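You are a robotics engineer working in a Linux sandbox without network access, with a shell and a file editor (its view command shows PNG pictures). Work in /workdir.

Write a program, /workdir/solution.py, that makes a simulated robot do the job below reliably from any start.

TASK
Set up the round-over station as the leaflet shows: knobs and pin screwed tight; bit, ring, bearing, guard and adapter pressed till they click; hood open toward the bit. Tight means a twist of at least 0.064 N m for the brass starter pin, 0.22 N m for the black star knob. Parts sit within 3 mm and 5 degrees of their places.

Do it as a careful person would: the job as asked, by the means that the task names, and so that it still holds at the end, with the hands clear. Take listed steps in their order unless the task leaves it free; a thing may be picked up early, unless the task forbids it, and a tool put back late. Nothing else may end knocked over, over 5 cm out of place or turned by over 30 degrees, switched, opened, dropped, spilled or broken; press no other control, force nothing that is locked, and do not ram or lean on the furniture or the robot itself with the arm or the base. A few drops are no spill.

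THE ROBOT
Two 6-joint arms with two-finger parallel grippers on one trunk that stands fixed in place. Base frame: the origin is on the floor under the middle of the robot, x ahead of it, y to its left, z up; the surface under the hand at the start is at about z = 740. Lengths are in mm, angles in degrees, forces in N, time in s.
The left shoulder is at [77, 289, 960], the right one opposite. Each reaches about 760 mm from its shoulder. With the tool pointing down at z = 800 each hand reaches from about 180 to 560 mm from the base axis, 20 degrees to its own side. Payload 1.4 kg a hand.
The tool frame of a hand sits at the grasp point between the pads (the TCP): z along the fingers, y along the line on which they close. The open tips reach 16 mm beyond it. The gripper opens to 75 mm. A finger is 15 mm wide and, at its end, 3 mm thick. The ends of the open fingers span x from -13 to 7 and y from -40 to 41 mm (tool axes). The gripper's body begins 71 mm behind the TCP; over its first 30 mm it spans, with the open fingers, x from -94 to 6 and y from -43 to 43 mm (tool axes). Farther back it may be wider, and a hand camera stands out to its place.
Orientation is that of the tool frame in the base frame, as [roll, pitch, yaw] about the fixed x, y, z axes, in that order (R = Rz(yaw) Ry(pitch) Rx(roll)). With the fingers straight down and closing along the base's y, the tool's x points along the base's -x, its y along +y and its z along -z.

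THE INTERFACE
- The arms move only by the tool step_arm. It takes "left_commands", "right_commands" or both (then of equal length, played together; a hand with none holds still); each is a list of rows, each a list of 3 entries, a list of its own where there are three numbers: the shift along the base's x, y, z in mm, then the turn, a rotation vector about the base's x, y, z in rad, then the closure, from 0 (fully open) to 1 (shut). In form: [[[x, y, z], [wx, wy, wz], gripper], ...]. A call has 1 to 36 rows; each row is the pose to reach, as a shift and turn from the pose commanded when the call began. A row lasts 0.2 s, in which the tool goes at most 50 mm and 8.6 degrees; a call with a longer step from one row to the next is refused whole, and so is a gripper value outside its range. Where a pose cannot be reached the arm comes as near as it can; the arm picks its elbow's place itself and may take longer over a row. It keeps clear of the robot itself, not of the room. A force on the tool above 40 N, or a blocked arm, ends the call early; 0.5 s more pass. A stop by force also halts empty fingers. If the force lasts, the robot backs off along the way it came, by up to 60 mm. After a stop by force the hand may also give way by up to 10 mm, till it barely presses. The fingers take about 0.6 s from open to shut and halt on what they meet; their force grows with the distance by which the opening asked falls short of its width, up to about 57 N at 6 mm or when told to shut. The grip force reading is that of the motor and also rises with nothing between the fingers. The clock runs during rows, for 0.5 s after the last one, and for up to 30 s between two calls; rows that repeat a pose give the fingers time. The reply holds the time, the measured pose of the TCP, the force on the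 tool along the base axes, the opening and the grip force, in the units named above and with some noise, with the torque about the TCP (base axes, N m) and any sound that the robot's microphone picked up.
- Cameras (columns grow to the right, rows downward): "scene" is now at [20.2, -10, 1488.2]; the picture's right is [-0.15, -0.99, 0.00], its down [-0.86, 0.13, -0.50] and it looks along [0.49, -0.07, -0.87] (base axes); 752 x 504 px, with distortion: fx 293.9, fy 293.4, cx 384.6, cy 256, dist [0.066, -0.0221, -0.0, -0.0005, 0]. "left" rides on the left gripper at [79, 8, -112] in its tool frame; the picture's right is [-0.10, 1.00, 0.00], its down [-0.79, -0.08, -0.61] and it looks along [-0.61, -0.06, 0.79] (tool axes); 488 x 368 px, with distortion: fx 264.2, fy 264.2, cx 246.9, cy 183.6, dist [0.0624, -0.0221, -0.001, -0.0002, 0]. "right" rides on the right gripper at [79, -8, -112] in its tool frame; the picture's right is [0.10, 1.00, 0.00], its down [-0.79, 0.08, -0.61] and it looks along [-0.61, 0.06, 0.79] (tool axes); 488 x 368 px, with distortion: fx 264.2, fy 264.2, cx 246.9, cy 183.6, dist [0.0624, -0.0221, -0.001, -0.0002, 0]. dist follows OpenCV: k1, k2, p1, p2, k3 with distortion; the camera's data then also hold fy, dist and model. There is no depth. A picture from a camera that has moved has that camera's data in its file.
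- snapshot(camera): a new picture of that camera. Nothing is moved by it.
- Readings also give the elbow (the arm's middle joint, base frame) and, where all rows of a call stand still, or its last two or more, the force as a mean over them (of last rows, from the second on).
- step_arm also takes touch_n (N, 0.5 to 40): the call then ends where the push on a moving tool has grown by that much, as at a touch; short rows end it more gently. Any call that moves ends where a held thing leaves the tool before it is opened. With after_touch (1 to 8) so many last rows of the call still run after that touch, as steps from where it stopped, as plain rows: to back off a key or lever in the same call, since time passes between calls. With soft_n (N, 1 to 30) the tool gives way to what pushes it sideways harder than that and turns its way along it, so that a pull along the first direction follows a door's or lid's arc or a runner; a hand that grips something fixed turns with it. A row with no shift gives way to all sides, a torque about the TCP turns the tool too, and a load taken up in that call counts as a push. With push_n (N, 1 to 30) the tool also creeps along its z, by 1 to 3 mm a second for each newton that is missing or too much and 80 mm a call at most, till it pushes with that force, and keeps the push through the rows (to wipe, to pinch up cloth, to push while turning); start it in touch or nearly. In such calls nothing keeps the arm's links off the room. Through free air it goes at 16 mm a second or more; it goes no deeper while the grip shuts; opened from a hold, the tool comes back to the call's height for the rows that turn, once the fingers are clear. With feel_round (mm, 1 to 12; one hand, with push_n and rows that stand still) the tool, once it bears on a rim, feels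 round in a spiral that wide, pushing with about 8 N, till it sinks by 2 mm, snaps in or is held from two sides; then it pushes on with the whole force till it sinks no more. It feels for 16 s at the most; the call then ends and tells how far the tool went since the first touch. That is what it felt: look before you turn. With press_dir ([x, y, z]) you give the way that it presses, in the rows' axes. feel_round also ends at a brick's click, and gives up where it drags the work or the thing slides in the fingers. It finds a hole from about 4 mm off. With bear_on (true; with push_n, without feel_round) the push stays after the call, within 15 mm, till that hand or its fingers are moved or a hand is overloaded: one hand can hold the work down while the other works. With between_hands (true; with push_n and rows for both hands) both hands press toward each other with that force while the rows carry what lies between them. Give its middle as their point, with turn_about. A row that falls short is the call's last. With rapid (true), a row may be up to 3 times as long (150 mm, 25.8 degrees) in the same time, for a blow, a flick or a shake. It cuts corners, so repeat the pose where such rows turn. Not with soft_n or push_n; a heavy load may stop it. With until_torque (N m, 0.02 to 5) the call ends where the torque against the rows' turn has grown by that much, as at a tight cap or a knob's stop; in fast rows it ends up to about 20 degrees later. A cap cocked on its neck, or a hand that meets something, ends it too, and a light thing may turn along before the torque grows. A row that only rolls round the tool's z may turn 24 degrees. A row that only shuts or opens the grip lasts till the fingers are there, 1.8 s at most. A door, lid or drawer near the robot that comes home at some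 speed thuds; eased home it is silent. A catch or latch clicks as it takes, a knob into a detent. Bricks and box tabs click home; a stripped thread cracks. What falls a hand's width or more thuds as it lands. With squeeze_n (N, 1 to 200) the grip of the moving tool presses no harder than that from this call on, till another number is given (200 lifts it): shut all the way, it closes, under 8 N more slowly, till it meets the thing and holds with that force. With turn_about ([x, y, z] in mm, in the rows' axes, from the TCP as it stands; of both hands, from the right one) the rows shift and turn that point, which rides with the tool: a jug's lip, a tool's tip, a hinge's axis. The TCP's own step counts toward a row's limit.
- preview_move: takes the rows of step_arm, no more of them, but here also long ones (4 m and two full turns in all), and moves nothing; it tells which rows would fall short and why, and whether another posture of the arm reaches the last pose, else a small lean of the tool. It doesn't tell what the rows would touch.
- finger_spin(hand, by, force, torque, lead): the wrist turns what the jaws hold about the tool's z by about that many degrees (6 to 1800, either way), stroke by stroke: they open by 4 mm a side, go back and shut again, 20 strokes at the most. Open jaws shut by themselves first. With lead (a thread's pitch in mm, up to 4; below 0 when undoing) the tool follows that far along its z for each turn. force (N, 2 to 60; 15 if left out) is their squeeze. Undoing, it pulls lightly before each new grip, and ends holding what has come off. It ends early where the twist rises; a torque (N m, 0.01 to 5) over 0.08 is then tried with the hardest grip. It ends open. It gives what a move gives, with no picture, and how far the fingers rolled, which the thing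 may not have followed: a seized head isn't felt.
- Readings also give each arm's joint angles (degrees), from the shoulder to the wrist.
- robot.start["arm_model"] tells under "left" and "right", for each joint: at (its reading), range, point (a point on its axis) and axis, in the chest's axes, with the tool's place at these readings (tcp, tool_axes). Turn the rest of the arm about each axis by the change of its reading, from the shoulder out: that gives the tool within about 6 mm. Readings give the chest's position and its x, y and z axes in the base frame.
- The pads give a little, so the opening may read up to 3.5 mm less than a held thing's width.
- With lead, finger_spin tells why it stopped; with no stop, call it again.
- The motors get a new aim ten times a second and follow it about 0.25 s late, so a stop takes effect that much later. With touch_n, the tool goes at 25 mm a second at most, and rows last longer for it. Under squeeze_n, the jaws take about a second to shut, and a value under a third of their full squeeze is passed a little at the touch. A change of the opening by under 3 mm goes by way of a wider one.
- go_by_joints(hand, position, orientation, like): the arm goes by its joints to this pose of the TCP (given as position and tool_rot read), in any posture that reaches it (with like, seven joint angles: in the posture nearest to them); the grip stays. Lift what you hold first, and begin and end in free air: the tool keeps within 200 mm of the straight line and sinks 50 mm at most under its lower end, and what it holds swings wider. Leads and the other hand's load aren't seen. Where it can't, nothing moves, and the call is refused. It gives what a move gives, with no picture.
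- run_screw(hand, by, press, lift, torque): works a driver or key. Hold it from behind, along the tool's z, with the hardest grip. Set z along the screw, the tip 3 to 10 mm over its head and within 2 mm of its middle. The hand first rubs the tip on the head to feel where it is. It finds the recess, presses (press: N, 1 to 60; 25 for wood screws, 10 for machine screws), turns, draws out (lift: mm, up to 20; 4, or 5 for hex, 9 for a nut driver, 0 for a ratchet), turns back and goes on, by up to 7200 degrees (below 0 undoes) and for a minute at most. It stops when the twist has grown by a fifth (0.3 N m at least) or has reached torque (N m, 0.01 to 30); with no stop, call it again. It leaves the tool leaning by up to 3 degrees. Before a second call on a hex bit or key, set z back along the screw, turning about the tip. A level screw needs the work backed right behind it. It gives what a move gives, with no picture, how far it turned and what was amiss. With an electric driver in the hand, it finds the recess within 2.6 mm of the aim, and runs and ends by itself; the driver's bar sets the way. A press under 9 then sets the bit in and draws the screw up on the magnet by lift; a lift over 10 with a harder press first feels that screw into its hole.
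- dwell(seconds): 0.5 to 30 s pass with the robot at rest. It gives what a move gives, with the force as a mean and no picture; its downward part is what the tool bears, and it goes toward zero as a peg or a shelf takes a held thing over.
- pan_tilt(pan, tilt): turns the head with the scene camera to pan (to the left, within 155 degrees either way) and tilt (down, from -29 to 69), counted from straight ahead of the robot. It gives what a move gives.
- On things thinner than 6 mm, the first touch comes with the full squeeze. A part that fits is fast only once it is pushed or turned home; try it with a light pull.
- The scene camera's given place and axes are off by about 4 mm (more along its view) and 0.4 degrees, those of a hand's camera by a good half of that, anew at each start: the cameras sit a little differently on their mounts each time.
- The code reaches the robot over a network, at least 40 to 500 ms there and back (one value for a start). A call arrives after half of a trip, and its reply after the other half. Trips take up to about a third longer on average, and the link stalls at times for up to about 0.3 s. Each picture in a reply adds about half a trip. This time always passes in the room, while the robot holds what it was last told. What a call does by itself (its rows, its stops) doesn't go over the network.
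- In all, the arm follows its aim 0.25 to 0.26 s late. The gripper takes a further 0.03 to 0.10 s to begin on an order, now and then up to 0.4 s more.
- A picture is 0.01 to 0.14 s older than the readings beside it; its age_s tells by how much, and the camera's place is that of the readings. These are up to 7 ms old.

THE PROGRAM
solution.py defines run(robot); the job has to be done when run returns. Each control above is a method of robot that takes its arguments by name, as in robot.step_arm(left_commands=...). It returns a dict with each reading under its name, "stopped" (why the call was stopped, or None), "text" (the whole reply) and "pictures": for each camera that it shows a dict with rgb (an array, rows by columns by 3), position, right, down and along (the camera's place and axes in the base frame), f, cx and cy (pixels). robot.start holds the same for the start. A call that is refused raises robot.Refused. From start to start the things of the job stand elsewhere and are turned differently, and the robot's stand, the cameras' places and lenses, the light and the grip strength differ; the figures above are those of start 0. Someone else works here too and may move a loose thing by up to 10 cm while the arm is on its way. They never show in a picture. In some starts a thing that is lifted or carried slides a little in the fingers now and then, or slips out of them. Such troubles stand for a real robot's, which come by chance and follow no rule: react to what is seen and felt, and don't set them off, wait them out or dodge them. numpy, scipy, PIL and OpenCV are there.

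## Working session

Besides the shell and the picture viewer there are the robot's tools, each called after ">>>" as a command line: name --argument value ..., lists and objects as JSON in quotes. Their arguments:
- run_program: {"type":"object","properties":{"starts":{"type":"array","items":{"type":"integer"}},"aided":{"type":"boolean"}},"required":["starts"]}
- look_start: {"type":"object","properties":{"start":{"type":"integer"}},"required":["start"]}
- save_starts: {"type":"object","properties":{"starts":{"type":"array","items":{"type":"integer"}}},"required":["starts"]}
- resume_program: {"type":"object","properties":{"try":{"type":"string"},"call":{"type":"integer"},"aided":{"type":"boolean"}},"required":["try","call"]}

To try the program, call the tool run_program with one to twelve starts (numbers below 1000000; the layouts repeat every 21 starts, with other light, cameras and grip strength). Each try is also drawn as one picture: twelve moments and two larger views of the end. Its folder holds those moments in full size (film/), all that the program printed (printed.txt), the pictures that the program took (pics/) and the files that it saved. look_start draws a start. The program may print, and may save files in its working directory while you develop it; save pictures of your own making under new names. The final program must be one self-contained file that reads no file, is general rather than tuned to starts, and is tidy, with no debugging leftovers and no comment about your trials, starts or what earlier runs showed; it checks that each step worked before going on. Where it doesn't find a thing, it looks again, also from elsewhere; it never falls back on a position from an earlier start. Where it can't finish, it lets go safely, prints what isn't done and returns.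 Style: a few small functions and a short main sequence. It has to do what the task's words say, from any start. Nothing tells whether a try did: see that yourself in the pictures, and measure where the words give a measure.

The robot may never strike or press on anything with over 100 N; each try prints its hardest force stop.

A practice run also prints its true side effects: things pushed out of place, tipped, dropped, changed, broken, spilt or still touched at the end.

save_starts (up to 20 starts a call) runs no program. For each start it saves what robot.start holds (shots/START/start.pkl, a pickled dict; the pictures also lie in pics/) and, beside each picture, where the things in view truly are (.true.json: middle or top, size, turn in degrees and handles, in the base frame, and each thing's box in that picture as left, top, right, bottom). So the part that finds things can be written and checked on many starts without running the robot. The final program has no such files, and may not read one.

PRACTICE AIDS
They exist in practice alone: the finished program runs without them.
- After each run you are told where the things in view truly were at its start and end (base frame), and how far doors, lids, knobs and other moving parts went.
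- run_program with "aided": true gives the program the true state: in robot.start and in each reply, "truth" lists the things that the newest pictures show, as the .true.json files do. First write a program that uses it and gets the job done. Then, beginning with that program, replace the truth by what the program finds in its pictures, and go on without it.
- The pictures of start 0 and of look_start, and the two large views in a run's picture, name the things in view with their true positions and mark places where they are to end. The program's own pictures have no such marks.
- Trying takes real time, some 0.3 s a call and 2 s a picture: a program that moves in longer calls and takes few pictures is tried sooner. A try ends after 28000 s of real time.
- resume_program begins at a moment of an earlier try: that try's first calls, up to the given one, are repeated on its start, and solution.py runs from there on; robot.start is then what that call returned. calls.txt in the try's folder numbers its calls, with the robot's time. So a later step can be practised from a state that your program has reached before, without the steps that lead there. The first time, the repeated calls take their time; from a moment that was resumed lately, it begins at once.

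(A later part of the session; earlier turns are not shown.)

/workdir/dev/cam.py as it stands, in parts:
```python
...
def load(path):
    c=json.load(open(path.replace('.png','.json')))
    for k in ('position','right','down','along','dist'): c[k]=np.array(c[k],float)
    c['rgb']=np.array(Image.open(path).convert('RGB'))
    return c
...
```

View /tmp/m.png

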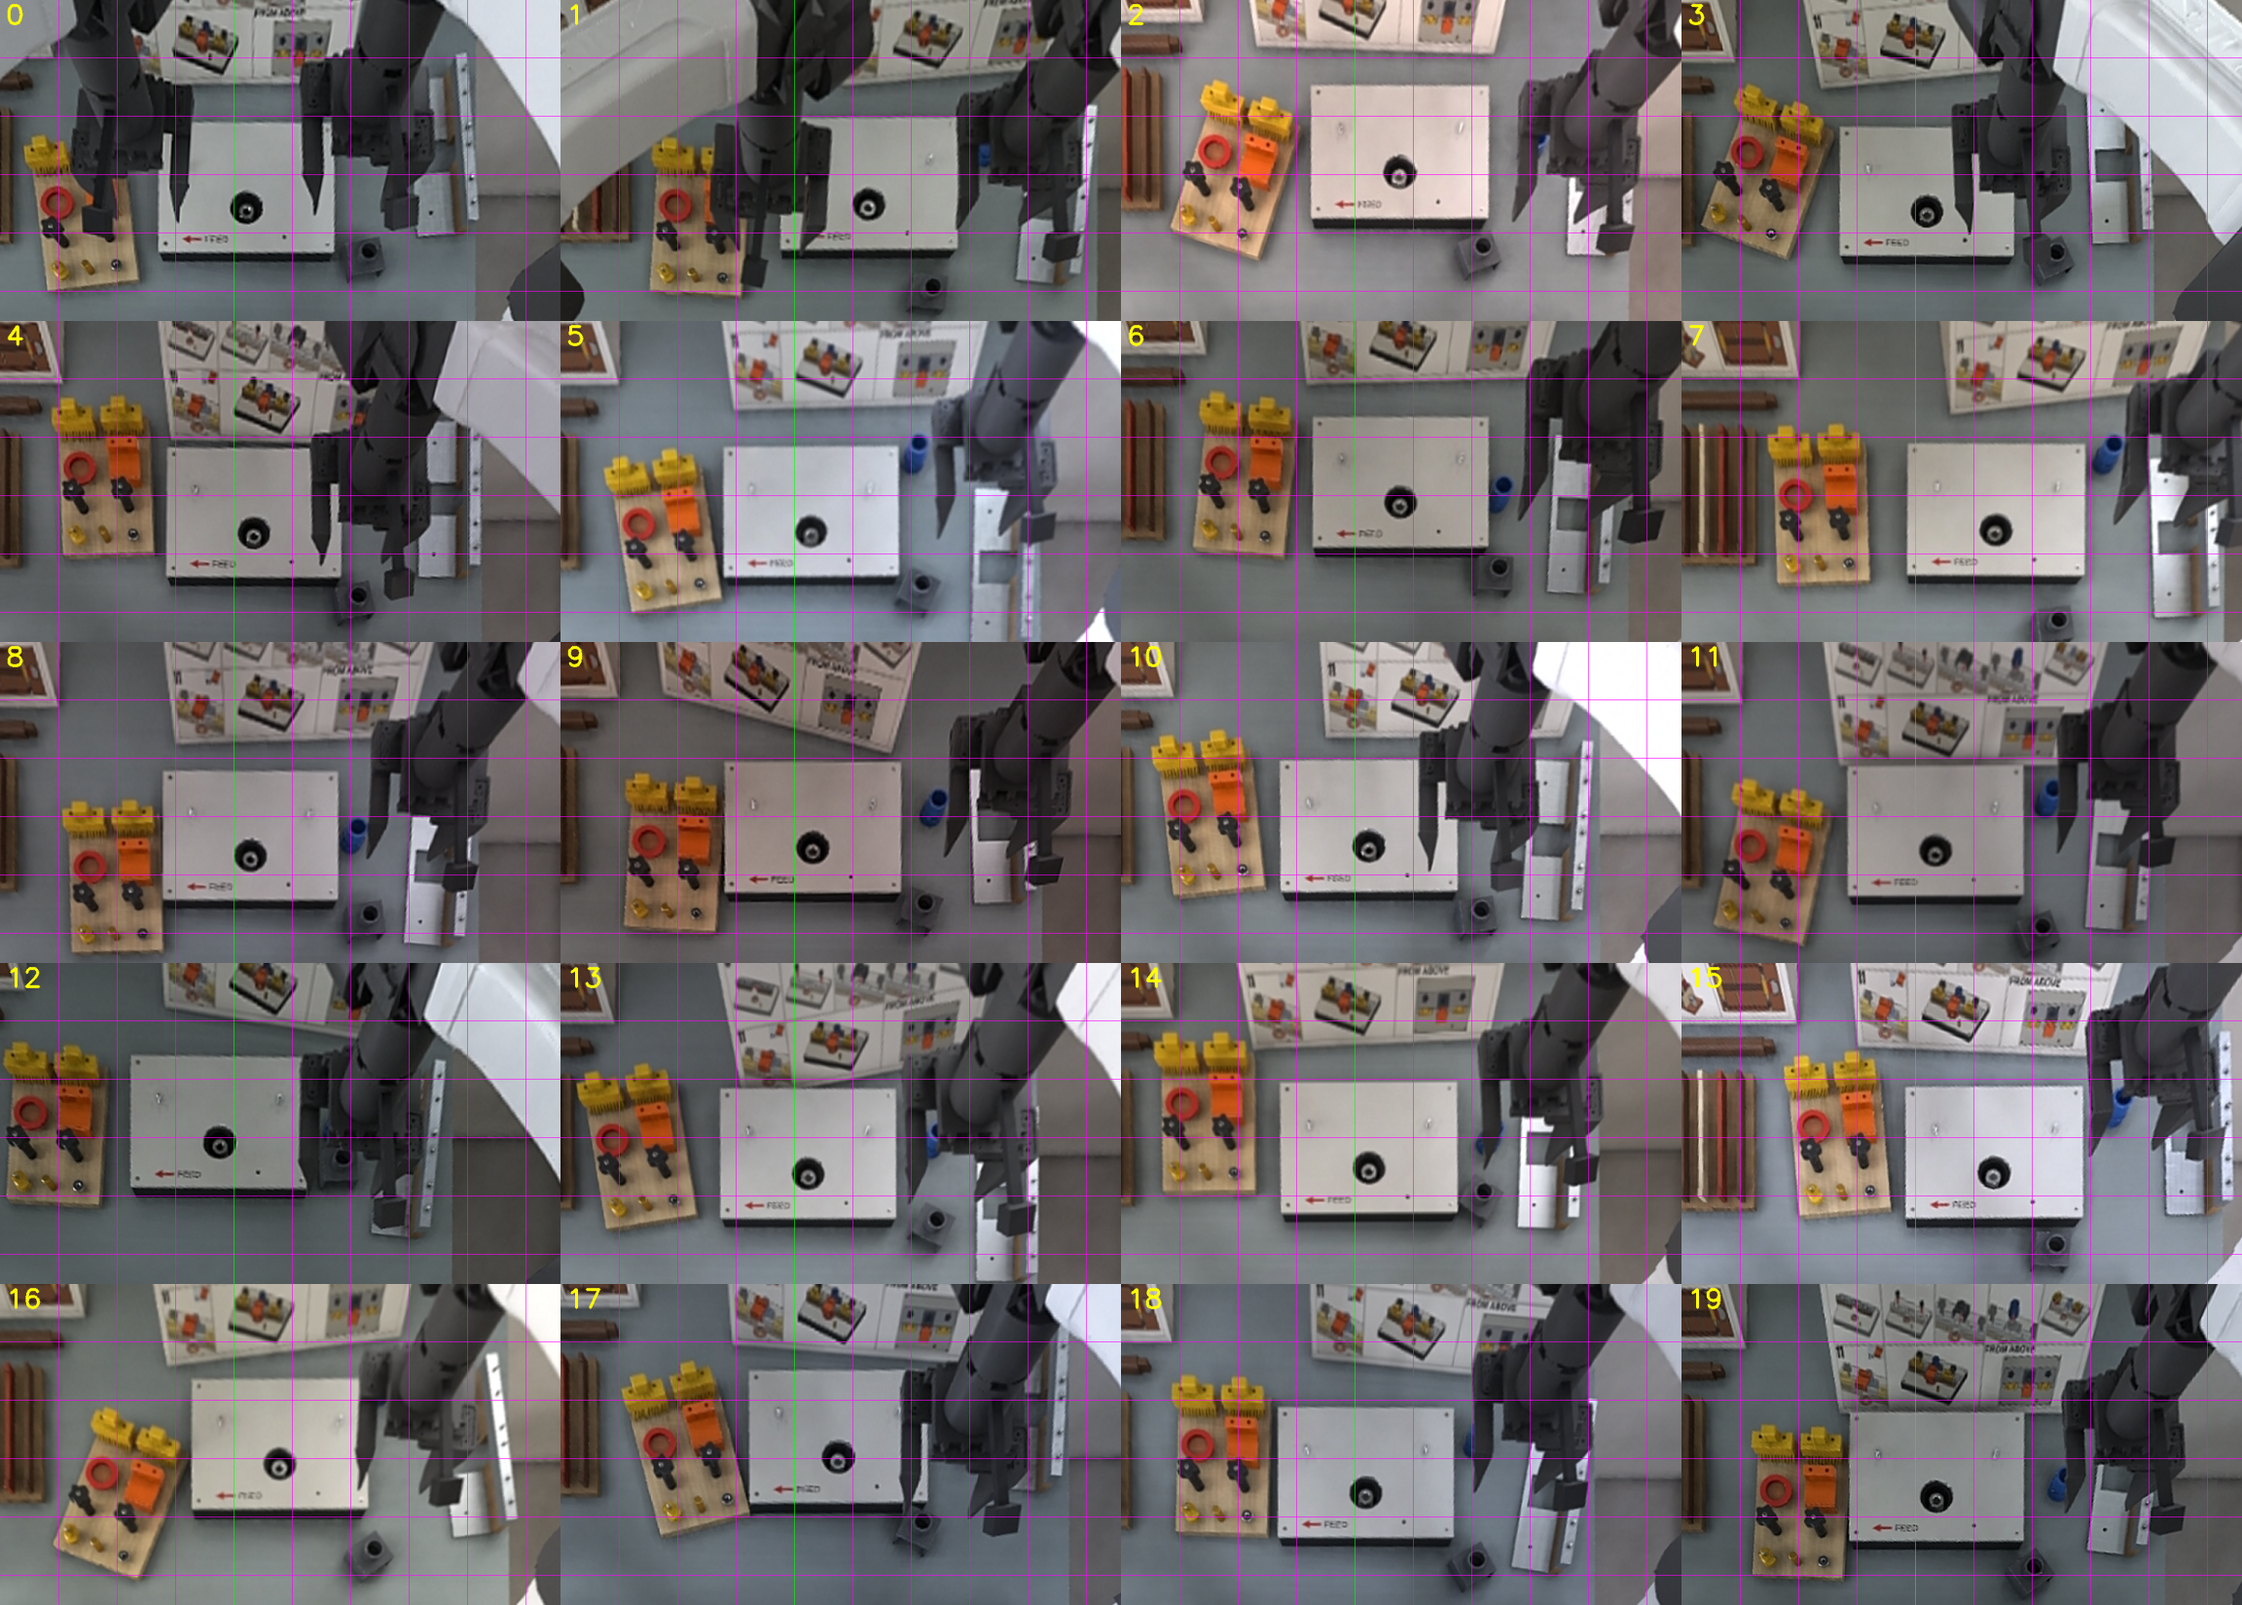

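```bash
cd /workdir; python3 - <<'E'
from PIL import Image
W=Image.new('RGB',(5*390,4*294*1))
W2=W.copy()
for s in range(20):
    W.paste(Image.open(f'/workdir/shots/{s}/pics/000_right.png').resize((390,294)),((s%5)*390,(s//5)*294))
W.save('/tmp/m.png')
import cv2,numpy as np
for s in range(20):
    o=[]
    for c in ('left','right','scene'):
        g=cv2.imread(f'/workdir/shots/{s}/pics/000_{c}.png',0).astype(np.float32)
        a=np.hypot(cv2.Sobel(g,-1,1,0),cv2.Sobel(g,-1,0,1)); gb=cv2.GaussianBlur(g,(0,0),2); b=np.hypot(cv2.Sobel(gb,-1,1,0),cv2.Sobel(gb,-1,0,1))
        n=np.median(np.abs(g-cv2.medianBlur(g,3))); n=np.percentile(np.abs(g-cv2.GaussianBlur(g,(0,0),1)),50)
        o.append('%s sharp %.2f noise %.2f mean %.0f'%(c,np.percentile(a,99.5)/np.percentile(b,99.5),n,g.mean()))
    print(s,o)
E
```

```text
0 ['left sharp 2.15 noise 0.61 mean 82', 'right sharp 2.04 noise 0.60 mean 102', 'scene sharp 2.79 noise 0.61 mean 106']
1 ['left sharp 1.69 noise 0.67 mean 138', 'right sharp 2.20 noise 0.69 mean 130', 'scene sharp 2.50 noise 0.60 mean 103']
2 ['left sharp 2.12 noise 0.64 mean 136', 'right sharp 2.16 noise 0.65 mean 145', 'scene sharp 2.78 noise 0.68 mean 137']
3 ['left sharp 1.87 noise 0.64 mean 131', 'right sharp 1.92 noise 0.64 mean 117', 'scene sharp 2.73 noise 0.62 mean 115']
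4 ['left sharp 2.26 noise 0.63 mean 107', 'right sharp 2.65 noise 0.61 mean 82', 'scene sharp 2.89 noise 0.61 mean 97']
5 ['left sharp 2.18 noise 0.67 mean 131', 'right sharp 2.20 noise 0.61 mean 117', 'scene sharp 2.32 noise 0.67 mean 133']
6 ['left sharp 2.33 noise 0.61 mean 101', 'right sharp 2.40 noise 0.62 mean 97', 'scene sharp 2.68 noise 0.63 mean 106']
7 ['left sharp 2.07 noise 0.70 mean 141', 'right sharp 2.61 noise 0.67 mean 116', 'scene sharp 2.29 noise 0.61 mean 126']
8 ['left sharp 2.05 noise 0.64 mean 110', 'right sharp 2.25 noise 0.68 mean 116', 'scene sharp 2.56 noise 0.62 mean 101']
9 ['left sharp 2.09 noise 0.63 mean 110', 'right sharp 2.43 noise 0.58 mean 93', 'scene sharp 2.63 noise 0.62 mean 96']
10 ['left sharp 2.30 noise 0.65 mean 114', 'right sharp 1.99 noise 0.63 mean 106', 'scene sharp 2.52 noise 0.67 mean 119']
11 ['left sharp 2.05 noise 0.68 mean 113', 'right sharp 1.78 noise 0.56 mean 90', 'scene sharp 2.34 noise 0.61 mean 99']
12 ['left sharp 2.16 noise 0.65 mean 141', 'right sharp 2.19 noise 0.62 mean 120', 'scene sharp 2.54 noise 0.60 mean 110']
13 ['left sharp 2.32 noise 0.66 mean 126', 'right sharp 1.93 noise 0.65 mean 140', 'scene sharp 2.23 noise 0.61 mean 120']
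14 ['left sharp 2.15 noise 0.63 mean 125', 'right sharp 2.20 noise 0.63 mean 117', 'scene sharp 2.35 noise 0.63 mean 119']
15 ['left sharp 2.04 noise 0.69 mean 147', 'right sharp 2.60 noise 0.68 mean 119', 'scene sharp 3.07 noise 0.69 mean 131']
16 ['left sharp 2.27 noise 0.66 mean 140', 'right sharp 2.03 noise 0.61 mean 135', 'scene sharp 2.32 noise 0.61 mean 130']
17 ['left sharp 2.11 noise 0.60 mean 105', 'right sharp 2.04 noise 0.58 mean 101', 'scene sharp 2.62 noise 0.63 mean 105']
18 ['left sharp 1.75 noise 0.57 mean 101', 'right sharp 1.90 noise 0.58 mean 98', 'scene sharp 2.68 noise 0.64 mean 111']
19 ['left sharp 2.29 noise 0.71 mean 118', 'right sharp 2.39 noise 0.61 mean 96', 'scene sharp 2.90 noise 0.63 mean 104']
```

View /tmp/m.png

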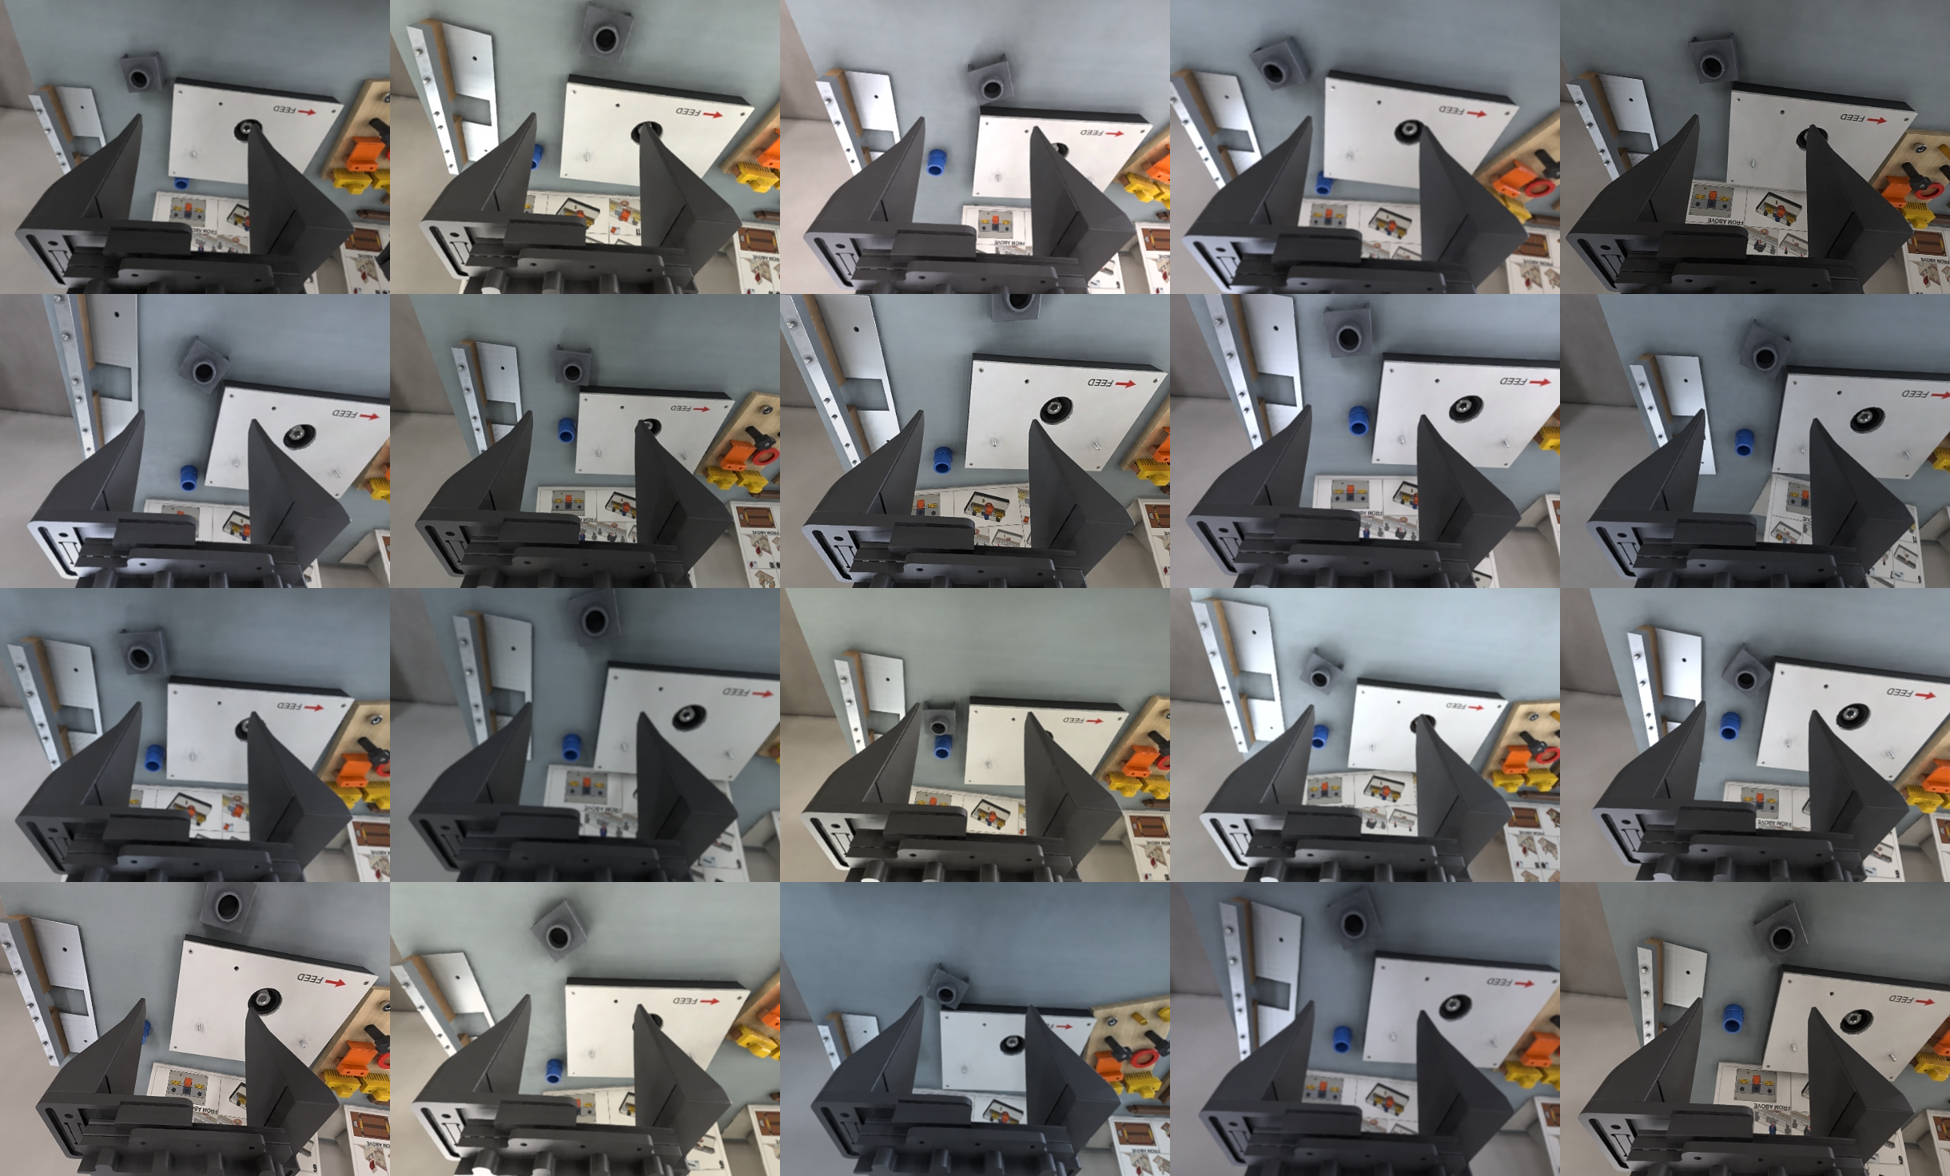

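```bash
cd /workdir; cat > dev/base.py <<'E'
import pickle
import numpy as np
from scipy.spatial.transform import Rotation as Rot
np.set_printoptions(precision=1,suppress=True,linewidth=200)
def R_of(rpy): return Rot.from_euler('xyz', rpy, degrees=True).as_matrix()
def rv(w): return Rot.from_rotvec(w).as_matrix()
def lg(R): return Rot.from_matrix(R).as_rotvec()
DOWN=np.diag([-1.,1,-1])
def tool(yaw,pitch,roll=0): return Rot.from_euler('ZYX',[yaw,-pitch,roll],degrees=True).as_matrix()@DOWN
AX={'left':np.array([[0,0,-1],[0,1,0],[0,1,0],[0,1,0],[1,0,0],[0,0,1.]]),'right':np.array([[0,0,1],[0,1,0],[0,1,0],[0,1,0],[-1,0,0],[0,0,-1.]])}
Q0=np.radians([0,0,90,90,90,0]); LIM=np.radians([[-148,173],[-88,118],[2,175],[-88,88],[2,178],[-118,118]])
def fk(h,q):
    y=300 if h=='left' else -300
    pt=np.array([[60,y,919],[80,y,960],[80,y,1224],[325,y,1284],[325,y,1210],[325,y,1175.]])
    R=np.eye(3); t=np.zeros(3); P=[];A=[]
    for i in range(6):
        P.append(R@pt[i]+t); A.append(R@AX[h][i]); Ri=rv(AX[h][i]*(q[i]-Q0[i])); t=R@(pt[i]-Ri@pt[i])+t; R=R@Ri
    p=R@[281,y,1043.7]+t; P=np.array(P);A=np.array(A)
    return p,R@DOWN,np.vstack([np.cross(A,p-P).T,A.T])
def ik(h,p,R,q=None):
    q=np.radians([0,30,70,60,90,0]) if q is None else q.copy()
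    for it in range(60):
        p0,R0,J=fk(h,q); e=np.r_[p-p0,200*lg(R@R0.T)]
        if np.linalg.norm(e)<0.05: break
        J[3:]*=200; dq=np.linalg.solve(J.T@J+25*np.eye(6),J.T@e); dq*=min(1,0.4/np.abs(dq).max()); q=np.clip(q+dq,LIM[:,0],LIM[:,1])
    return q,np.linalg.norm(e)
def ok(h,p,R):
    q,e=ik(h,p,R); return e<0.5 and q[2]>np.radians(27) and (np.abs(q-LIM.mean(1))<(LIM[:,1]-LIM[:,0])/2-0.04).all()
class Rob:
    def __init__(s,robot):
        s.robot=robot; s.r=robot.start; s.log=[]; s.grip={'left':0,'right':0}
        s.cmd={h:(np.array(s.r[h+'_position']),R_of(s.r[h+'_tool_rot'])) for h in ('left','right')}
    def pose(s,h): return np.array(s.r[h+'_position']),R_of(s.r[h+'_tool_rot'])
    def go(s,h,p,R,g=None,n=2,hold=0,step=40,**kw):
        p=np.array(p,float); p0,R0=s.cmd[h]; w=lg(R@R0.T)
        if g is not None: s.grip[h]=g
        n=max(n,int(np.linalg.norm(w)/0.12)+1,int(np.linalg.norm(p-p0)/step)+1)
        rows=[[list((p-p0)*min(1,(i+1)/n)), list(w*min(1,(i+1)/n)), s.grip[h]] for i in range(n+hold)]
        s.r=s.robot.step_arm(**{h+'_commands':rows},**kw); s.cmd[h]=(p,R)
        if s.r['stopped']: print('STOP',s.r['stopped'])
        s.note('go',h)
    def note(s,tag,h):
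        s.log.append(dict(tag=tag,hand=h,cmd=s.cmd[h],**{k:v for k,v in s.r.items() if k!='pictures'}))
    def snap(s,cam,tag='',h=None):
        q=s.robot.snapshot(camera=cam)
        s.log.append(dict(tag='snap '+tag,hand=cam,cmd=s.cmd.get(h or cam),pic=q['pictures'][cam],last={k:v for k,v in s.r.items() if k!='pictures'},**{k:v for k,v in q.items() if k!='pictures'}))
        return q
    def save(s): pickle.dump(s.log,open('log.pkl','wb'))
E
cat > dev/survey.py <<'E'
def run(robot):
    b=Rob(robot)
    b.go('right',[300,-420,1000],DOWN); b.go('left',[300,420,1000],DOWN)
    b.r=robot.pan_tilt(pan=0,tilt=60); b.snap('scene')
    T={'left':[('plate',[440,-35,775],840),('holderfront',[345,200,770],850),('holderback',[500,200,790],855)],
       'right':[('plate',[440,-35,775],840),('hood',[314,-195,770],835),('adapter',[473,-251,770],835),('fence1',[420,-355,770],840),('fence2',[500,-361,770],840),('fence3',[580,-370,770],840)]}
    for h in ('left','right'):
        for name,t,zmin in T[h]:
            k=0
            for pitch in (0,22,45):
                yaws=[-110,-75,-40,0,40,75,110]
                if name.startswith('fence') or name=='adapter': yaws=[-80,0,80]
                if k%2: yaws=yaws[::-1]
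                k+=1
                for yaw in yaws:
                    R=tool(yaw,pitch); d=R@np.array([-np.sin(np.radians(24)),0,np.cos(np.radians(24))])
                    zt=zmin+(10 if pitch>40 else 0)
                    off=R@np.array([79,0,-112]); zc=zt+off[2]
                    if d[2]>-0.5: d=R@np.array([-np.sin(np.radians(10)),0,np.cos(np.radians(10))])
                    c=np.array(t)+d*(zc-t[2])/d[2]; p=c-off
                    if not ok(h,p,R) or p[0]<200: continue
                    p0,R0=b.cmd[h]
                    if np.linalg.norm(lg(R@R0.T))>1.2: b.go(h,(p+p0)/2+[0,0,40],tool(0,10))
                    b.go(h,p,R,hold=1); b.snap(h,name)
                    print(name,yaw,pitch,p,b.pose(h)[0]-p,np.degrees(lg(b.pose(h)[1]@R.T)))
        b.go(h,b.cmd[h][0]+[0,0,60],tool(0,20))
        b.go(h,[300,420 if h=='left' else -420,1000],DOWN)
    b.save()
E
cat dev/base.py dev/survey.py > solution.py
```

```text
(no output)
```

>>> run_program --starts '[19]' --aided true

```text
start 19: the program ran to its end; ended at 432 s after 254 calls; force stops 0; side effects: none; picture: runs/004_start19/film.png
truly, at the start (base frame, mm): aluminium fence middle [497.0, -361.0, 769.0], turned -7.0 degrees; grey dust hood middle [314.0, -195.0, 767.0], turned -54.0 degrees; yellow featherboard middle [526.0, 247.0, 786.0], turned -92.0 degrees; yellow featherboard middle [522.0, 166.0, 786.0], turned -92.0 degrees; yellow round-over bit middle [336.0, 262.0, 769.0], turned -92.0 degrees; red insert ring middle [454.0, 249.0, 769.0], turned -92.0 degrees; guide bearing middle [332.0, 166.0, 767.0], turned -92.0 degrees; brass starter pin middle [334.0, 214.0, 769.0], turned -92.0 degrees; orange bit guard middle [452.0, 169.0, 777.0], turned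 -92.0 degrees; blue hose adapter middle [473.0, -251.0, 762.0], turned -107.0 degrees; black star knob middle [390.0, 252.0, 786.0], turned -92.0 degrees; black star knob middle [387.0, 172.0, 786.0], turned -92.0 degrees; red slat middle [513.0, 440.0, 760.0], turned 0.0 degrees; brown slat middle [513.0, 407.0, 760.0], turned 0.0 degrees; cream slat middle [513.0, 473.0, 760.0], turned 0.0 degrees; brown slat middle [513.0, 506.0, 760.0], turned 0.0 degrees
truly, at the end (base frame, mm): aluminium fence middle [497.0, -361.0, 769.0], turned -7.0 degrees; grey dust hood middle [314.0, -195.0, 767.0], turned -54.0 degrees; yellow featherboard middle [526.0, 247.0, 786.0], turned -92.0 degrees; yellow featherboard middle [522.0, 166.0, 786.0], turned -92.0 degrees; yellow round-over bit middle [336.0, 262.0, 769.0], turned -92.0 degrees; red insert ring middle [454.0, 249.0, 769.0], turned -92.0 degrees; guide bearing middle [332.0, 166.0, 767.0], turned -92.0 degrees; brass starter pin middle [334.0, 214.0, 769.0], turned -92.0 degrees; orange bit guard middle [452.0, 169.0, 777.0], turned -92.0 degrees; blue hose adapter middle [473.0, -251.0, 762.0], turned -107.0 degrees; black star knob middle [390.0, 252.0, 786.0], turned -92.0 degrees; black star knob middle [387.0, 172.0, 786.0], turned -92.0 degrees; brown slat middle [513.0, 407.0, 760.0], turned 0.0 degrees; red slat middle [513.0, 440.0, 760.0], turned 0.0 degrees; cream slat middle [513.0, 473.0, 760.0], turned 0.0 degrees; brown slat middle [513.0, 506.0, 760.0], turned 0.0 degrees
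 845. ] [-5.   5.2 -0.7] [ -0.5  -0.3 -98. ]
hood 110 45 [ 315.8 -200.1  845. ] [-8.2  5.  -0.7] [  -0.4   -0.5 -133. ]
adapter -80 0 [ 473.  -251.2  835. ] [-121.6   42.9   24.9] [-52.    7.8  10.2]
adapter 0 0 [ 473.2 -251.   835. ] [-121.5   41.6   27.3] [-17.8 -50.2   9.7]
adapter 80 0 [ 473.  -250.8  835. ] [-121.    41.5   25.2] [ 45.5 -26.2   9. ]
adapter 80 22 [ 468.  -279.6  835. ] [-122.3   41.6   23.5] [ 44.6 -27.8   2.4]
adapter 0 22 [ 444. -251.  835.] [-124.    42.5   23.7] [-20.1 -48.2   3.6]
adapter -80 22 [ 468.  -222.4  835. ] [-123.8   38.    38.5] [-50.2   0.6  29.7]
adapter -80 45 [ 472.1 -245.7  845. ] [-128.1   59.9   29.2] [-29.2  10.1  26.4]
adapter 0 45 [ 467.6 -251.   845. ] [-130.6   58.6   27. ] [-15.1 -25.7  26.2]
adapter 80 45 [ 472.1 -256.3  845. ] [-125.8   58.    32.7] [ 18.8 -17.3  16.6]
fence1 -80 0 [ 419.6 -353.   840. ] [-127.6   61.    34.7] [-21.3  -6.2  22.5]
fence1 0 0 [ 418. -355.  840.] [-131.7   59.    32.8] [  2.1 -21.6  21.2]
fence1 80 0 [ 419.6 -357.   840. ] [-126.8   61.    34.8] [22.6 -2.4 21.4]
fence1 80 22 [ 414.1 -388.7  840. ] [-124.    79.6   33.8] [ 6.3 -4.4 20.7]
fence1 0 22 [ 385.8 -355.   840. ] [-128.3   80.4   33.9] [-3.3 -7.3 22.3]
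fence1 -80 22 [ 414.1 -321.3  840. ] [-123.9   82.6   34.7] [-8.   2.  22.1]
fence1 -80 45 [ 417.8 -342.7  850. ] [-124.5   84.1   33.9] [-9.   9.9 18.7]
fence1 0 45 [ 407.5 -355.   850. ] [-127.   81.   32.] [-11.   -7.   18.7]
fence1 80 45 [ 417.8 -367.3  850. ] [-124.4   81.6   38.8] [ 1.2 -8.7  8.2]
fence2 -80 0 [ 499.6 -359.   840. ] [-123.6   82.5   39.7] [-3.9 -0.8 12.7]
fence2 0 0 [ 498. -361.  840.] [-122.7   82.7   40.7] [-0.4 -4.3 11.5]
fence2 80 0 [ 499.6 -363.   840. ] [-123.7   82.2   40.5] [ 3.5 -1.1 11. ]
fence2 80 22 [ 494.1 -394.7  840. ] [-126.1   81.8   38.7] [ 2.1 -4.8 10.5]
fence2 0 22 [ 465.8 -361.   840. ] [-127.6   84.1   38.3] [-4.2 -2.3 11.7]
fence2 -80 22 [ 494.1 -327.3  840. ] [-123.9   84.2   39.3] [-3.8  3.6 11.8]
fence2 -80 45 [ 497.8 -348.7  850. ] [-124.6   84.2   38.3] [-4.2  7.7  8.8]
fence2 0 45 [ 487.5 -361.   850. ] [-127.7   83.2   36.7] [-7.8 -2.5  8.4]
fence2 80 45 [ 497.8 -373.3  850. ] [-123.8   81.    38.9] [ 1.4 -8.7  8. ]
fence3 0 22 [ 545.8 -370.   840. ] [-126.1   83.    39.3] [-4.3 -2.5 11.6]
fence3 -80 22 [ 574.1 -336.3  840. ] [-124.2   84.    40.5] [-3.9  3.5 11.6]
fence3 -80 45 [ 577.8 -357.7  850. ] [-123.5   84.9   39.8] [-4.   7.7  8.6]
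fence3 0 45 [ 567.5 -370.   850. ] [-127.7   84.2   36.1] [-8.  -2.3  8.4]
```

```bash
cd /workdir; ls runs/004_start19 | head; head -90 runs/004_start19/printed.txt; python3 - <<'E'
import pickle
L=pickle.load(open('/workdir/runs/004_start19/log.pkl','rb'))
for i,l in enumerate(L):
    ex=[x for x in l['text'].split('\n') if 'reach' in x or 'short' in x or 'stop' in x]
    if ex: print(i,l['hand'],l[l['hand']+'_joint angles'],ex)
print(L[10]['text'],L[10].keys())
E
```

```text
calls.txt
film
film.png
log.pkl
pics
printed.txt
solution.py
plate 40 0 [440.1 -34.9 840. ] [ 0.7 -3.3  1.1] [-0.8 -0.6 -0.9]
plate 75 0 [440.1 -34.8 840. ] [-2.7  1.5 -2.7] [ 0.1  0.7 -0.8]
plate 40 22 [417.8 -53.6 840. ] [-4.1 -0.3 -2.6] [-0.2  0.7  0.8]
plate 0 22 [411. -35. 840.] [-1.7  1.6 -2.5] [0.8 0.3 0.9]
plate -40 22 [417.8 -16.4 840. ] [-1.2  1.3 -2.8] [0.4 0.5 0.7]
plate -75 22 [432.5  -7.  840. ] [1.5 0.2 1.2] [-0.2 -0.6  0.8]
plate -110 22 [449.9  -7.8 840. ] [ 1.6 -0.1  1.6] [ 0.1 -0.7  0.9]
plate -110 45 [441.8 -29.9 850. ] [-0.6  3.1 -2.9] [1.5 0.5 0.3]
plate -75 45 [438.6 -29.8 850. ] [-2.   0.7 -3.1] [ 0.5  0.6 -0.8]
plate -40 45 [435.9 -31.5 850. ] [-3.5  1.1 -2.8] [ 0.7  0.6 -1.1]
plate 0 45 [434.6 -35.  850. ] [ 0.6 -2.5  2.2] [-0.4 -0.2 -1. ]
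plate 40 45 [435.9 -38.5 850. ] [-0.2 -3.5  0.2] [-0.6  0.1 -0.5]
holderfront -110 0 [347.2 206.1 850. ] [-1.7  1.1 -1.9] [-0.1  0.4  0.7]
holderfront -75 0 [343.3 206.3 850. ] [ 0.2 -0.7 -0.2] [-0.4 -0.2 -0.8]
holderfront -40 0 [340.  204.2 850. ] [-0.  -0.7  0.5] [-0.2 -0.1 -0.7]
holderfront 0 0 [338.5 200.  850. ] [-0.4  0.2 -0.6] [-0.1  0.1 -0.7]
holderfront 40 0 [340.  195.8 850. ] [-1.6  0.2 -0.7] [ 0.   0.4 -0.8]
holderfront 75 0 [343.3 193.7 850. ] [-1.8  0.7 -1. ] [ 0.1  0.5 -0.8]
holderfront 75 22 [333.5 157.  850. ] [-1.1 -2.7  1. ] [-0.7  0.3 -0.4]
holderfront 40 22 [310.9 171.4 850. ] [-0.6  1.1 -0.2] [0.5 0.1 0.7]
holderfront 0 22 [300.5 200.  850. ] [-0.8  1.1 -0.9] [0.4 0.1 0.8]
holderfront -40 22 [310.9 228.6 850. ] [ 1.3  0.8 -0.5] [ 0.  -0.3  0.8]
holderfront -75 22 [333.5 243.  850. ] [ 0.8  1.1 -0.4] [ 0.2 -0.   0.6]
holderfront -110 22 [360.2 241.8 850. ] [ 0.5 -0.1 -0.5] [-0.1 -0.2  0.7]
holderfront -75 45 [338.1 225.9 860. ] [-1.5  1.9 -2. ] [ 0.9  0.2 -0.3]
holderfront -40 45 [324.5 217.2 860. ] [-2.   0.6 -1.5] [-0.1  0.6 -0.6]
holderfront 0 45 [318.2 200.  860. ] [ 0.5 -1.6 -0.1] [-0.1 -0.3 -1.2]
holderfront 40 45 [324.5 182.8 860. ] [ 0.  -2.5 -1.1] [-0.3  0.  -0.9]
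holderback -110 0 [499.9 199.8 855. ] [ 0.9 -0.6  1.6] [-0.6 -0.3  1. ]
holderback -75 0 [500.1 199.8 855. ] [ 1.1 -0.5  1.2] [-0.6 -0.2 -0.8]
holderback -40 0 [500.1 199.9 855. ] [ 0.8 -1.4  0.7] [-0.5 -0.5 -0.6]
holderback 0 0 [500.2 200.  855. ] [-1.7 -1.2 -1.7] [ 0.   0.4 -0.8]
holderback 40 0 [500.1 200.1 855. ] [-2.2 -0.7 -1.9] [-0.   0.5 -0.9]
holderback 75 0 [500.1 200.2 855. ] [-2.3 -0.3 -2. ] [-0.1  0.4 -0.6]
holderback 75 22 [492.5 172.  855. ] [ 0.2 -2.1  1. ] [-0.8  0.1 -0.5]
holderback 40 22 [477.8 181.4 855. ] [-1.8  1.4 -2.3] [0.6 0.4 0.7]
holderback 0 22 [471. 200. 855.] [-2.7  1.2 -1.4] [0.6 0.8 0.8]
holderback -40 22 [477.8 218.6 855. ] [1.3 1.1 1.4] [ 0.3 -0.5  0.8]
holderback -75 22 [492.5 228.  855. ] [0.6 0.8 1.2] [ 0.2 -0.1  0.8]
holderback -110 22 [509.9 227.2 855. ] [ 0.1 -0.8  2.2] [-0.1 -0.3  0.6]
holderback -75 45 [498.6 205.2 865. ] [-1.6  1.6 -3.4] [ 0.8  0.6 -0.4]
holderback -40 45 [495.9 203.5 865. ] [-2.2 -0.1 -2.5] [-0.2  0.7 -0.9]
holderback 0 45 [494.6 200.  865. ] [-0.1 -1.6  0.6] [-0.  -0.4 -1. ]
holderback 40 45 [495.9 196.5 865. ] [ 1.6 -1.4  0.4] [-0.2 -0.2 -1. ]
holderback 75 45 [498.6 194.8 865. ] [0.7 0.6 2.4] [ 0.  -0.2 -0.6]
plate -75 0 [440.1 -35.2 840. ] [ 1.3 -3.   1.6] [-0.1 -0.3  0.7]
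plate -40 0 [440.1 -35.1 840. ] [ 1.8 -0.7  0.8] [-0.  -0.4 -0.7]
plate 0 0 [440.2 -35.  840. ] [2.1 0.4 1.6] [-0.  -0.5 -0.9]
plate 40 0 [440.1 -34.9 840. ] [ 0.7 -0.2 -0.1] [-0.1 -0.2 -0.8]
plate 75 0 [440.1 -34.8 840. ] [-0.8 -2.8 -2.8] [-0.6  0.6 -0.8]
plate 110 0 [439.9 -34.8 840. ] [-1.3 -2.4 -2.6] [-0.5  0.6 -0.7]
plate 110 22 [449.9 -62.2 840. ] [-1.7 -3.2 -2.1] [-1.   0.4 -0.6]
plate 75 22 [432.5 -63.  840. ] [-1.3 -0.9 -2.2] [-0.1  0.8  0.7]
plate 40 22 [417.8 -53.6 840. ] [-2.4 -1.4 -2.3] [-0.3  0.7  0.8]
plate 0 22 [411. -35. 840.] [0.8 1.1 1.6] [ 0.6 -0.3  0.9]
plate -40 22 [417.8 -16.4 840. ] [0.8 1.6 0.7] [ 0.5 -0.3  0.8]
plate -40 45 [435.9 -31.5 850. ] [-2.7 -0.6 -2.5] [0.1 1.  0.1]
plate 0 45 [434.6 -35.  850. ] [-0.9 -2.3 -2.8] [-0.4  0.4 -0.6]
plate 40 45 [435.9 -38.5 850. ] [-1.2 -2.2 -2.9] [-0.5  0.7 -0.9]
plate 75 45 [438.6 -40.2 850. ] [ 2.1 -0.4  1.5] [ 0.3 -0.5 -0.9]
plate 110 45 [441.8 -40.1 850. ] [ 1.9 -0.1 -0.2] [-0.2 -0.7 -0.7]
hood -75 0 [ 314.1 -195.2  835. ] [-2.4 -1.2 -0.1] [-0.5  0.3  0.5]
hood -40 0 [ 314.1 -195.1  835. ] [ 1.4 -0.3  0.3] [-0.2 -0.4 -0.9]
hood 0 0 [ 314.2 -195.   835. ] [ 1.5  0.4 -0.3] [-0.2 -0.4 -0.8]
hood 40 0 [ 314.1 -194.9  835. ] [ 1.6 -0.1 -0.2] [-0.2 -0.2 -0.9]
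hood 75 0 [ 314.1 -194.8  835. ] [-1.6 -2.3 -1. ] [-0.4  0.3 -0.9]
hood 110 0 [ 313.9 -194.8  835. ] [-0.3 -1.9 -0.6] [-0.4  0.4 -0.8]
hood 110 22 [ 323.9 -222.2  835. ] [ 1.  -2.8  0.7] [-0.6 -0.6 -0.8]
hood 75 22 [ 306.5 -223.   835. ] [-1.8  0.7  0. ] [0.4 0.6 0.7]
hood 40 22 [ 291.8 -213.6  835. ] [-2.  -0.9 -0.7] [-0.   0.6  0.5]
hood 0 22 [ 285. -195.  835.] [ 0.8 -0.1  1.4] [ 0.6 -0.3  0.6]
hood -40 22 [ 291.8 -176.4  835. ] [ 0.1  0.6 -0.1] [ 0.6 -0.1  0.7]
hood -75 22 [ 306.5 -167.   835. ] [ 2.  -0.1  0.3] [-0.1 -0.3  0.6]
hood -40 45 [ 309.9 -191.5  845. ] [-3.  -0.1 -1.4] [ 0.4  0.7 -0.5]
hood 0 45 [ 308.6 -195.   845. ] [-1.  -0.2 -0.4] [ -0.5  -0.1 -23.2]
hood 40 45 [ 309.9 -198.5  845. ] [-2.2  3.5 -0.6] [ -0.5  -0.2 -63. ]
hood 75 45 [ 312.6 -200.2  845. ] [-5.   5.2 -0.7] [ -0.5  -0.3 -98. ]
hood 110 45 [ 315.8 -200.1  845. ] [-8.2  5.  -0.7] [  -0.4   -0.5 -133. ]
adapter -80 0 [ 473.  -251.2  835. ] [-121.6   42.9   24.9] [-52.    7.8  10.2]
adapter 0 0 [ 473.2 -251.   835. ] [-121.5   41.6   27.3] [-17.8 -50.2   9.7]
adapter 80 0 [ 473.  -250.8  835. ] [-121.    41.5   25.2] [ 45.5 -26.2   9. ]
adapter 80 22 [ 468.  -279.6  835. ] [-122.3   41.6   23.5] [ 44.6 -27.8   2.4]
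adapter 0 22 [ 444. -251.  835.] [-124.    42.5   23.7] [-20.1 -48.2   3.6]
adapter -80 22 [ 468.  -222.4  835. ] [-123.8   38.    38.5] [-50.2   0.6  29.7]
adapter -80 45 [ 472.1 -245.7  845. ] [-128.1   59.9   29.2] [-29.2  10.1  26.4]
adapter 0 45 [ 467.6 -251.   845. ] [-130.6   58.6   27. ] [-15.1 -25.7  26.2]
adapter 80 45 [ 472.1 -256.3  845. ] [-125.8   58.    32.7] [ 18.8 -17.3  16.6]
fence1 -80 0 [ 419.6 -353.   840. ] [-127.6   61.    34.7] [-21.3  -6.2  22.5]
fence1 0 0 [ 418. -355.  840.] [-131.7   59.    32.8] [  2.1 -21.6  21.2]
fence1 80 0 [ 419.6 -357.   840. ] [-126.8   61.    34.8] [22.6 -2.4 21.4]
157 right [39.8, -5.3, 0.0, 149.1, 11.9, 129.4, 54.0] ["right hand out of reach, approached as far as the arm can: row 4 (row 4: the arm would meet the robot's body; short by 1.0 mm and 9.0 degrees)"]
159 right [39.7, -5.3, 0.0, 149.2, 11.7, 129.2, 53.6] ["right hand out of reach, approached as far as the arm can: row 1 (row 1: the arm would meet the robot's body; short by 1.0 mm and 7.0 degrees)"]
161 right [39.7, -5.3, 0.0, 149.2, 11.7, 129.2, 53.6] ["right hand out of reach, approached as far as the arm can: row 1 (row 1: the arm would meet the robot's body; short by 1.0 mm and 5.0 degrees)"]
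163 right [39.7, -5.3, 0.0, 149.3, 11.7, 129.2, 53.6] ["right hand out of reach, approached as far as the arm can: row 1 (row 1: the arm would meet the robot's body; short by 0.0 mm and 6.0 degrees)"]
165 right [32.7, 39.6, 0.0, 89.8, 87.1, 130.8, 114.7] ['right hand out of reach, approached as far as the arm can: row 10 (row 10: joint 4 at its end (1 is at the shoulder); short by 7.0 mm and 9.0 degrees)']
166 right [32.2, 40.0, 0.0, 89.6, 87.3, 130.4, 115.1] ['right hand out of reach, approached as far as the arm can: row 1 (row 1: joint 4, 6 at its end (1 is at the shoulder); short by 6.0 mm and 6.0 degrees)']
180 right [46.5, 39.5, 0.0, 98.3, 86.5, 151.2, 116.8] ['right hand out of reach, approached as far as the arm can: row 9 (row 9: joint 4, 6 at its end (1 is at the shoulder); short by 4.0 mm and 7.0 degrees)']
182 right [46.4, 39.7, 0.0, 98.1, 87.1, 151.1, 117.1] ['right hand out of reach, approached as far as the arm can: row 1 (row 1: joint 4, 6 at its end (1 is at the shoulder); short by 5.0 mm and 5.0 degrees)']
188 right [-6.9, 13.3, 0.0, 129.8, 44.4, 24.3, -116.2] ['right hand out of reach, approached as far as the arm can: row 12 (row 12: joint 6 at its end (1 is at the shoulder); short by 2.0 mm and 3.0 degrees)']
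199 right [-12.8, -1.4, 0.0, 131.0, 58.5, 62.5, -116.4] ['right hand out of reach, approached as far as the arm can: row 2 (row 2: joint 6 at its end (1 is at the shoulder); short by 6.0 mm and 4.0 degrees)']
213 right [-20.2, -1.2, 0.0, 133.1, 59.4, 43.3, -116.8] ['right hand out of reach, approached as far as the arm can: row 12 (row 12: joint 6 at its end (1 is at the shoulder); short by 3.0 mm and 5.0 degrees)']
252 right [-9.1, -22.6, 0.0, 109.7, 86.9, 89.3, -20.3] ['right hand out of reach, approached as far as the arm can: row 8 (row 8: joint 4 at its end (1 is at the shoulder); short by 25.0 mm and 2.0 degrees)']
taken dict_keys(['tag', 'hand', 'cmd', 'pic', 'last', 'stopped', 'text', 'taken', 'truth'])
```

```bash
cd /workdir; cat > dev/mont.py <<'E'
import numpy as np, cv2, pickle
from PIL import Image
def mont(ims,cols=4,out='/tmp/m.png',labels=None,scale=1):
    ims=[cv2.resize(m,None,fx=scale,fy=scale,interpolation=cv2.INTER_CUBIC) if scale!=1 else m for m in ims]
    h=max(m.shape[0] for m in ims); w=max(m.shape[1] for m in ims); rows=(len(ims)+cols-1)//cols
    W=np.zeros((rows*h,cols*w,3),np.uint8)
    for i,m in enumerate(ims):
        W[(i//cols)*h:(i//cols)*h+m.shape[0],(i%cols)*w:(i%cols)*w+m.shape[1]]=m
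        if labels: cv2.putText(W,str(labels[i]),((i%cols)*w+5,(i//cols)*h+18),0,0.55,(0,255,0),2)
    Image.fromarray(W).save(out)
E
python3 - <<'E'
import sys; sys.path.insert(0,'/workdir/dev')
from mont import *
L=pickle.load(open('/workdir/runs/004_start19/log.pkl','rb'))
S=[(i,l) for i,l in enumerate(L) if 'pic' in l]
for tag,out in (('holderfront','/tmp/m.png'),('holderback','/tmp/m2.png')):
    T=[(i,l) for i,l in S if tag in l['tag']]
    mont([l['pic']['rgb'][:260][::-1,::-1].copy() for i,l in T][:16],4,out,[i for i,l in T])
E
```

```text
(no output)
```

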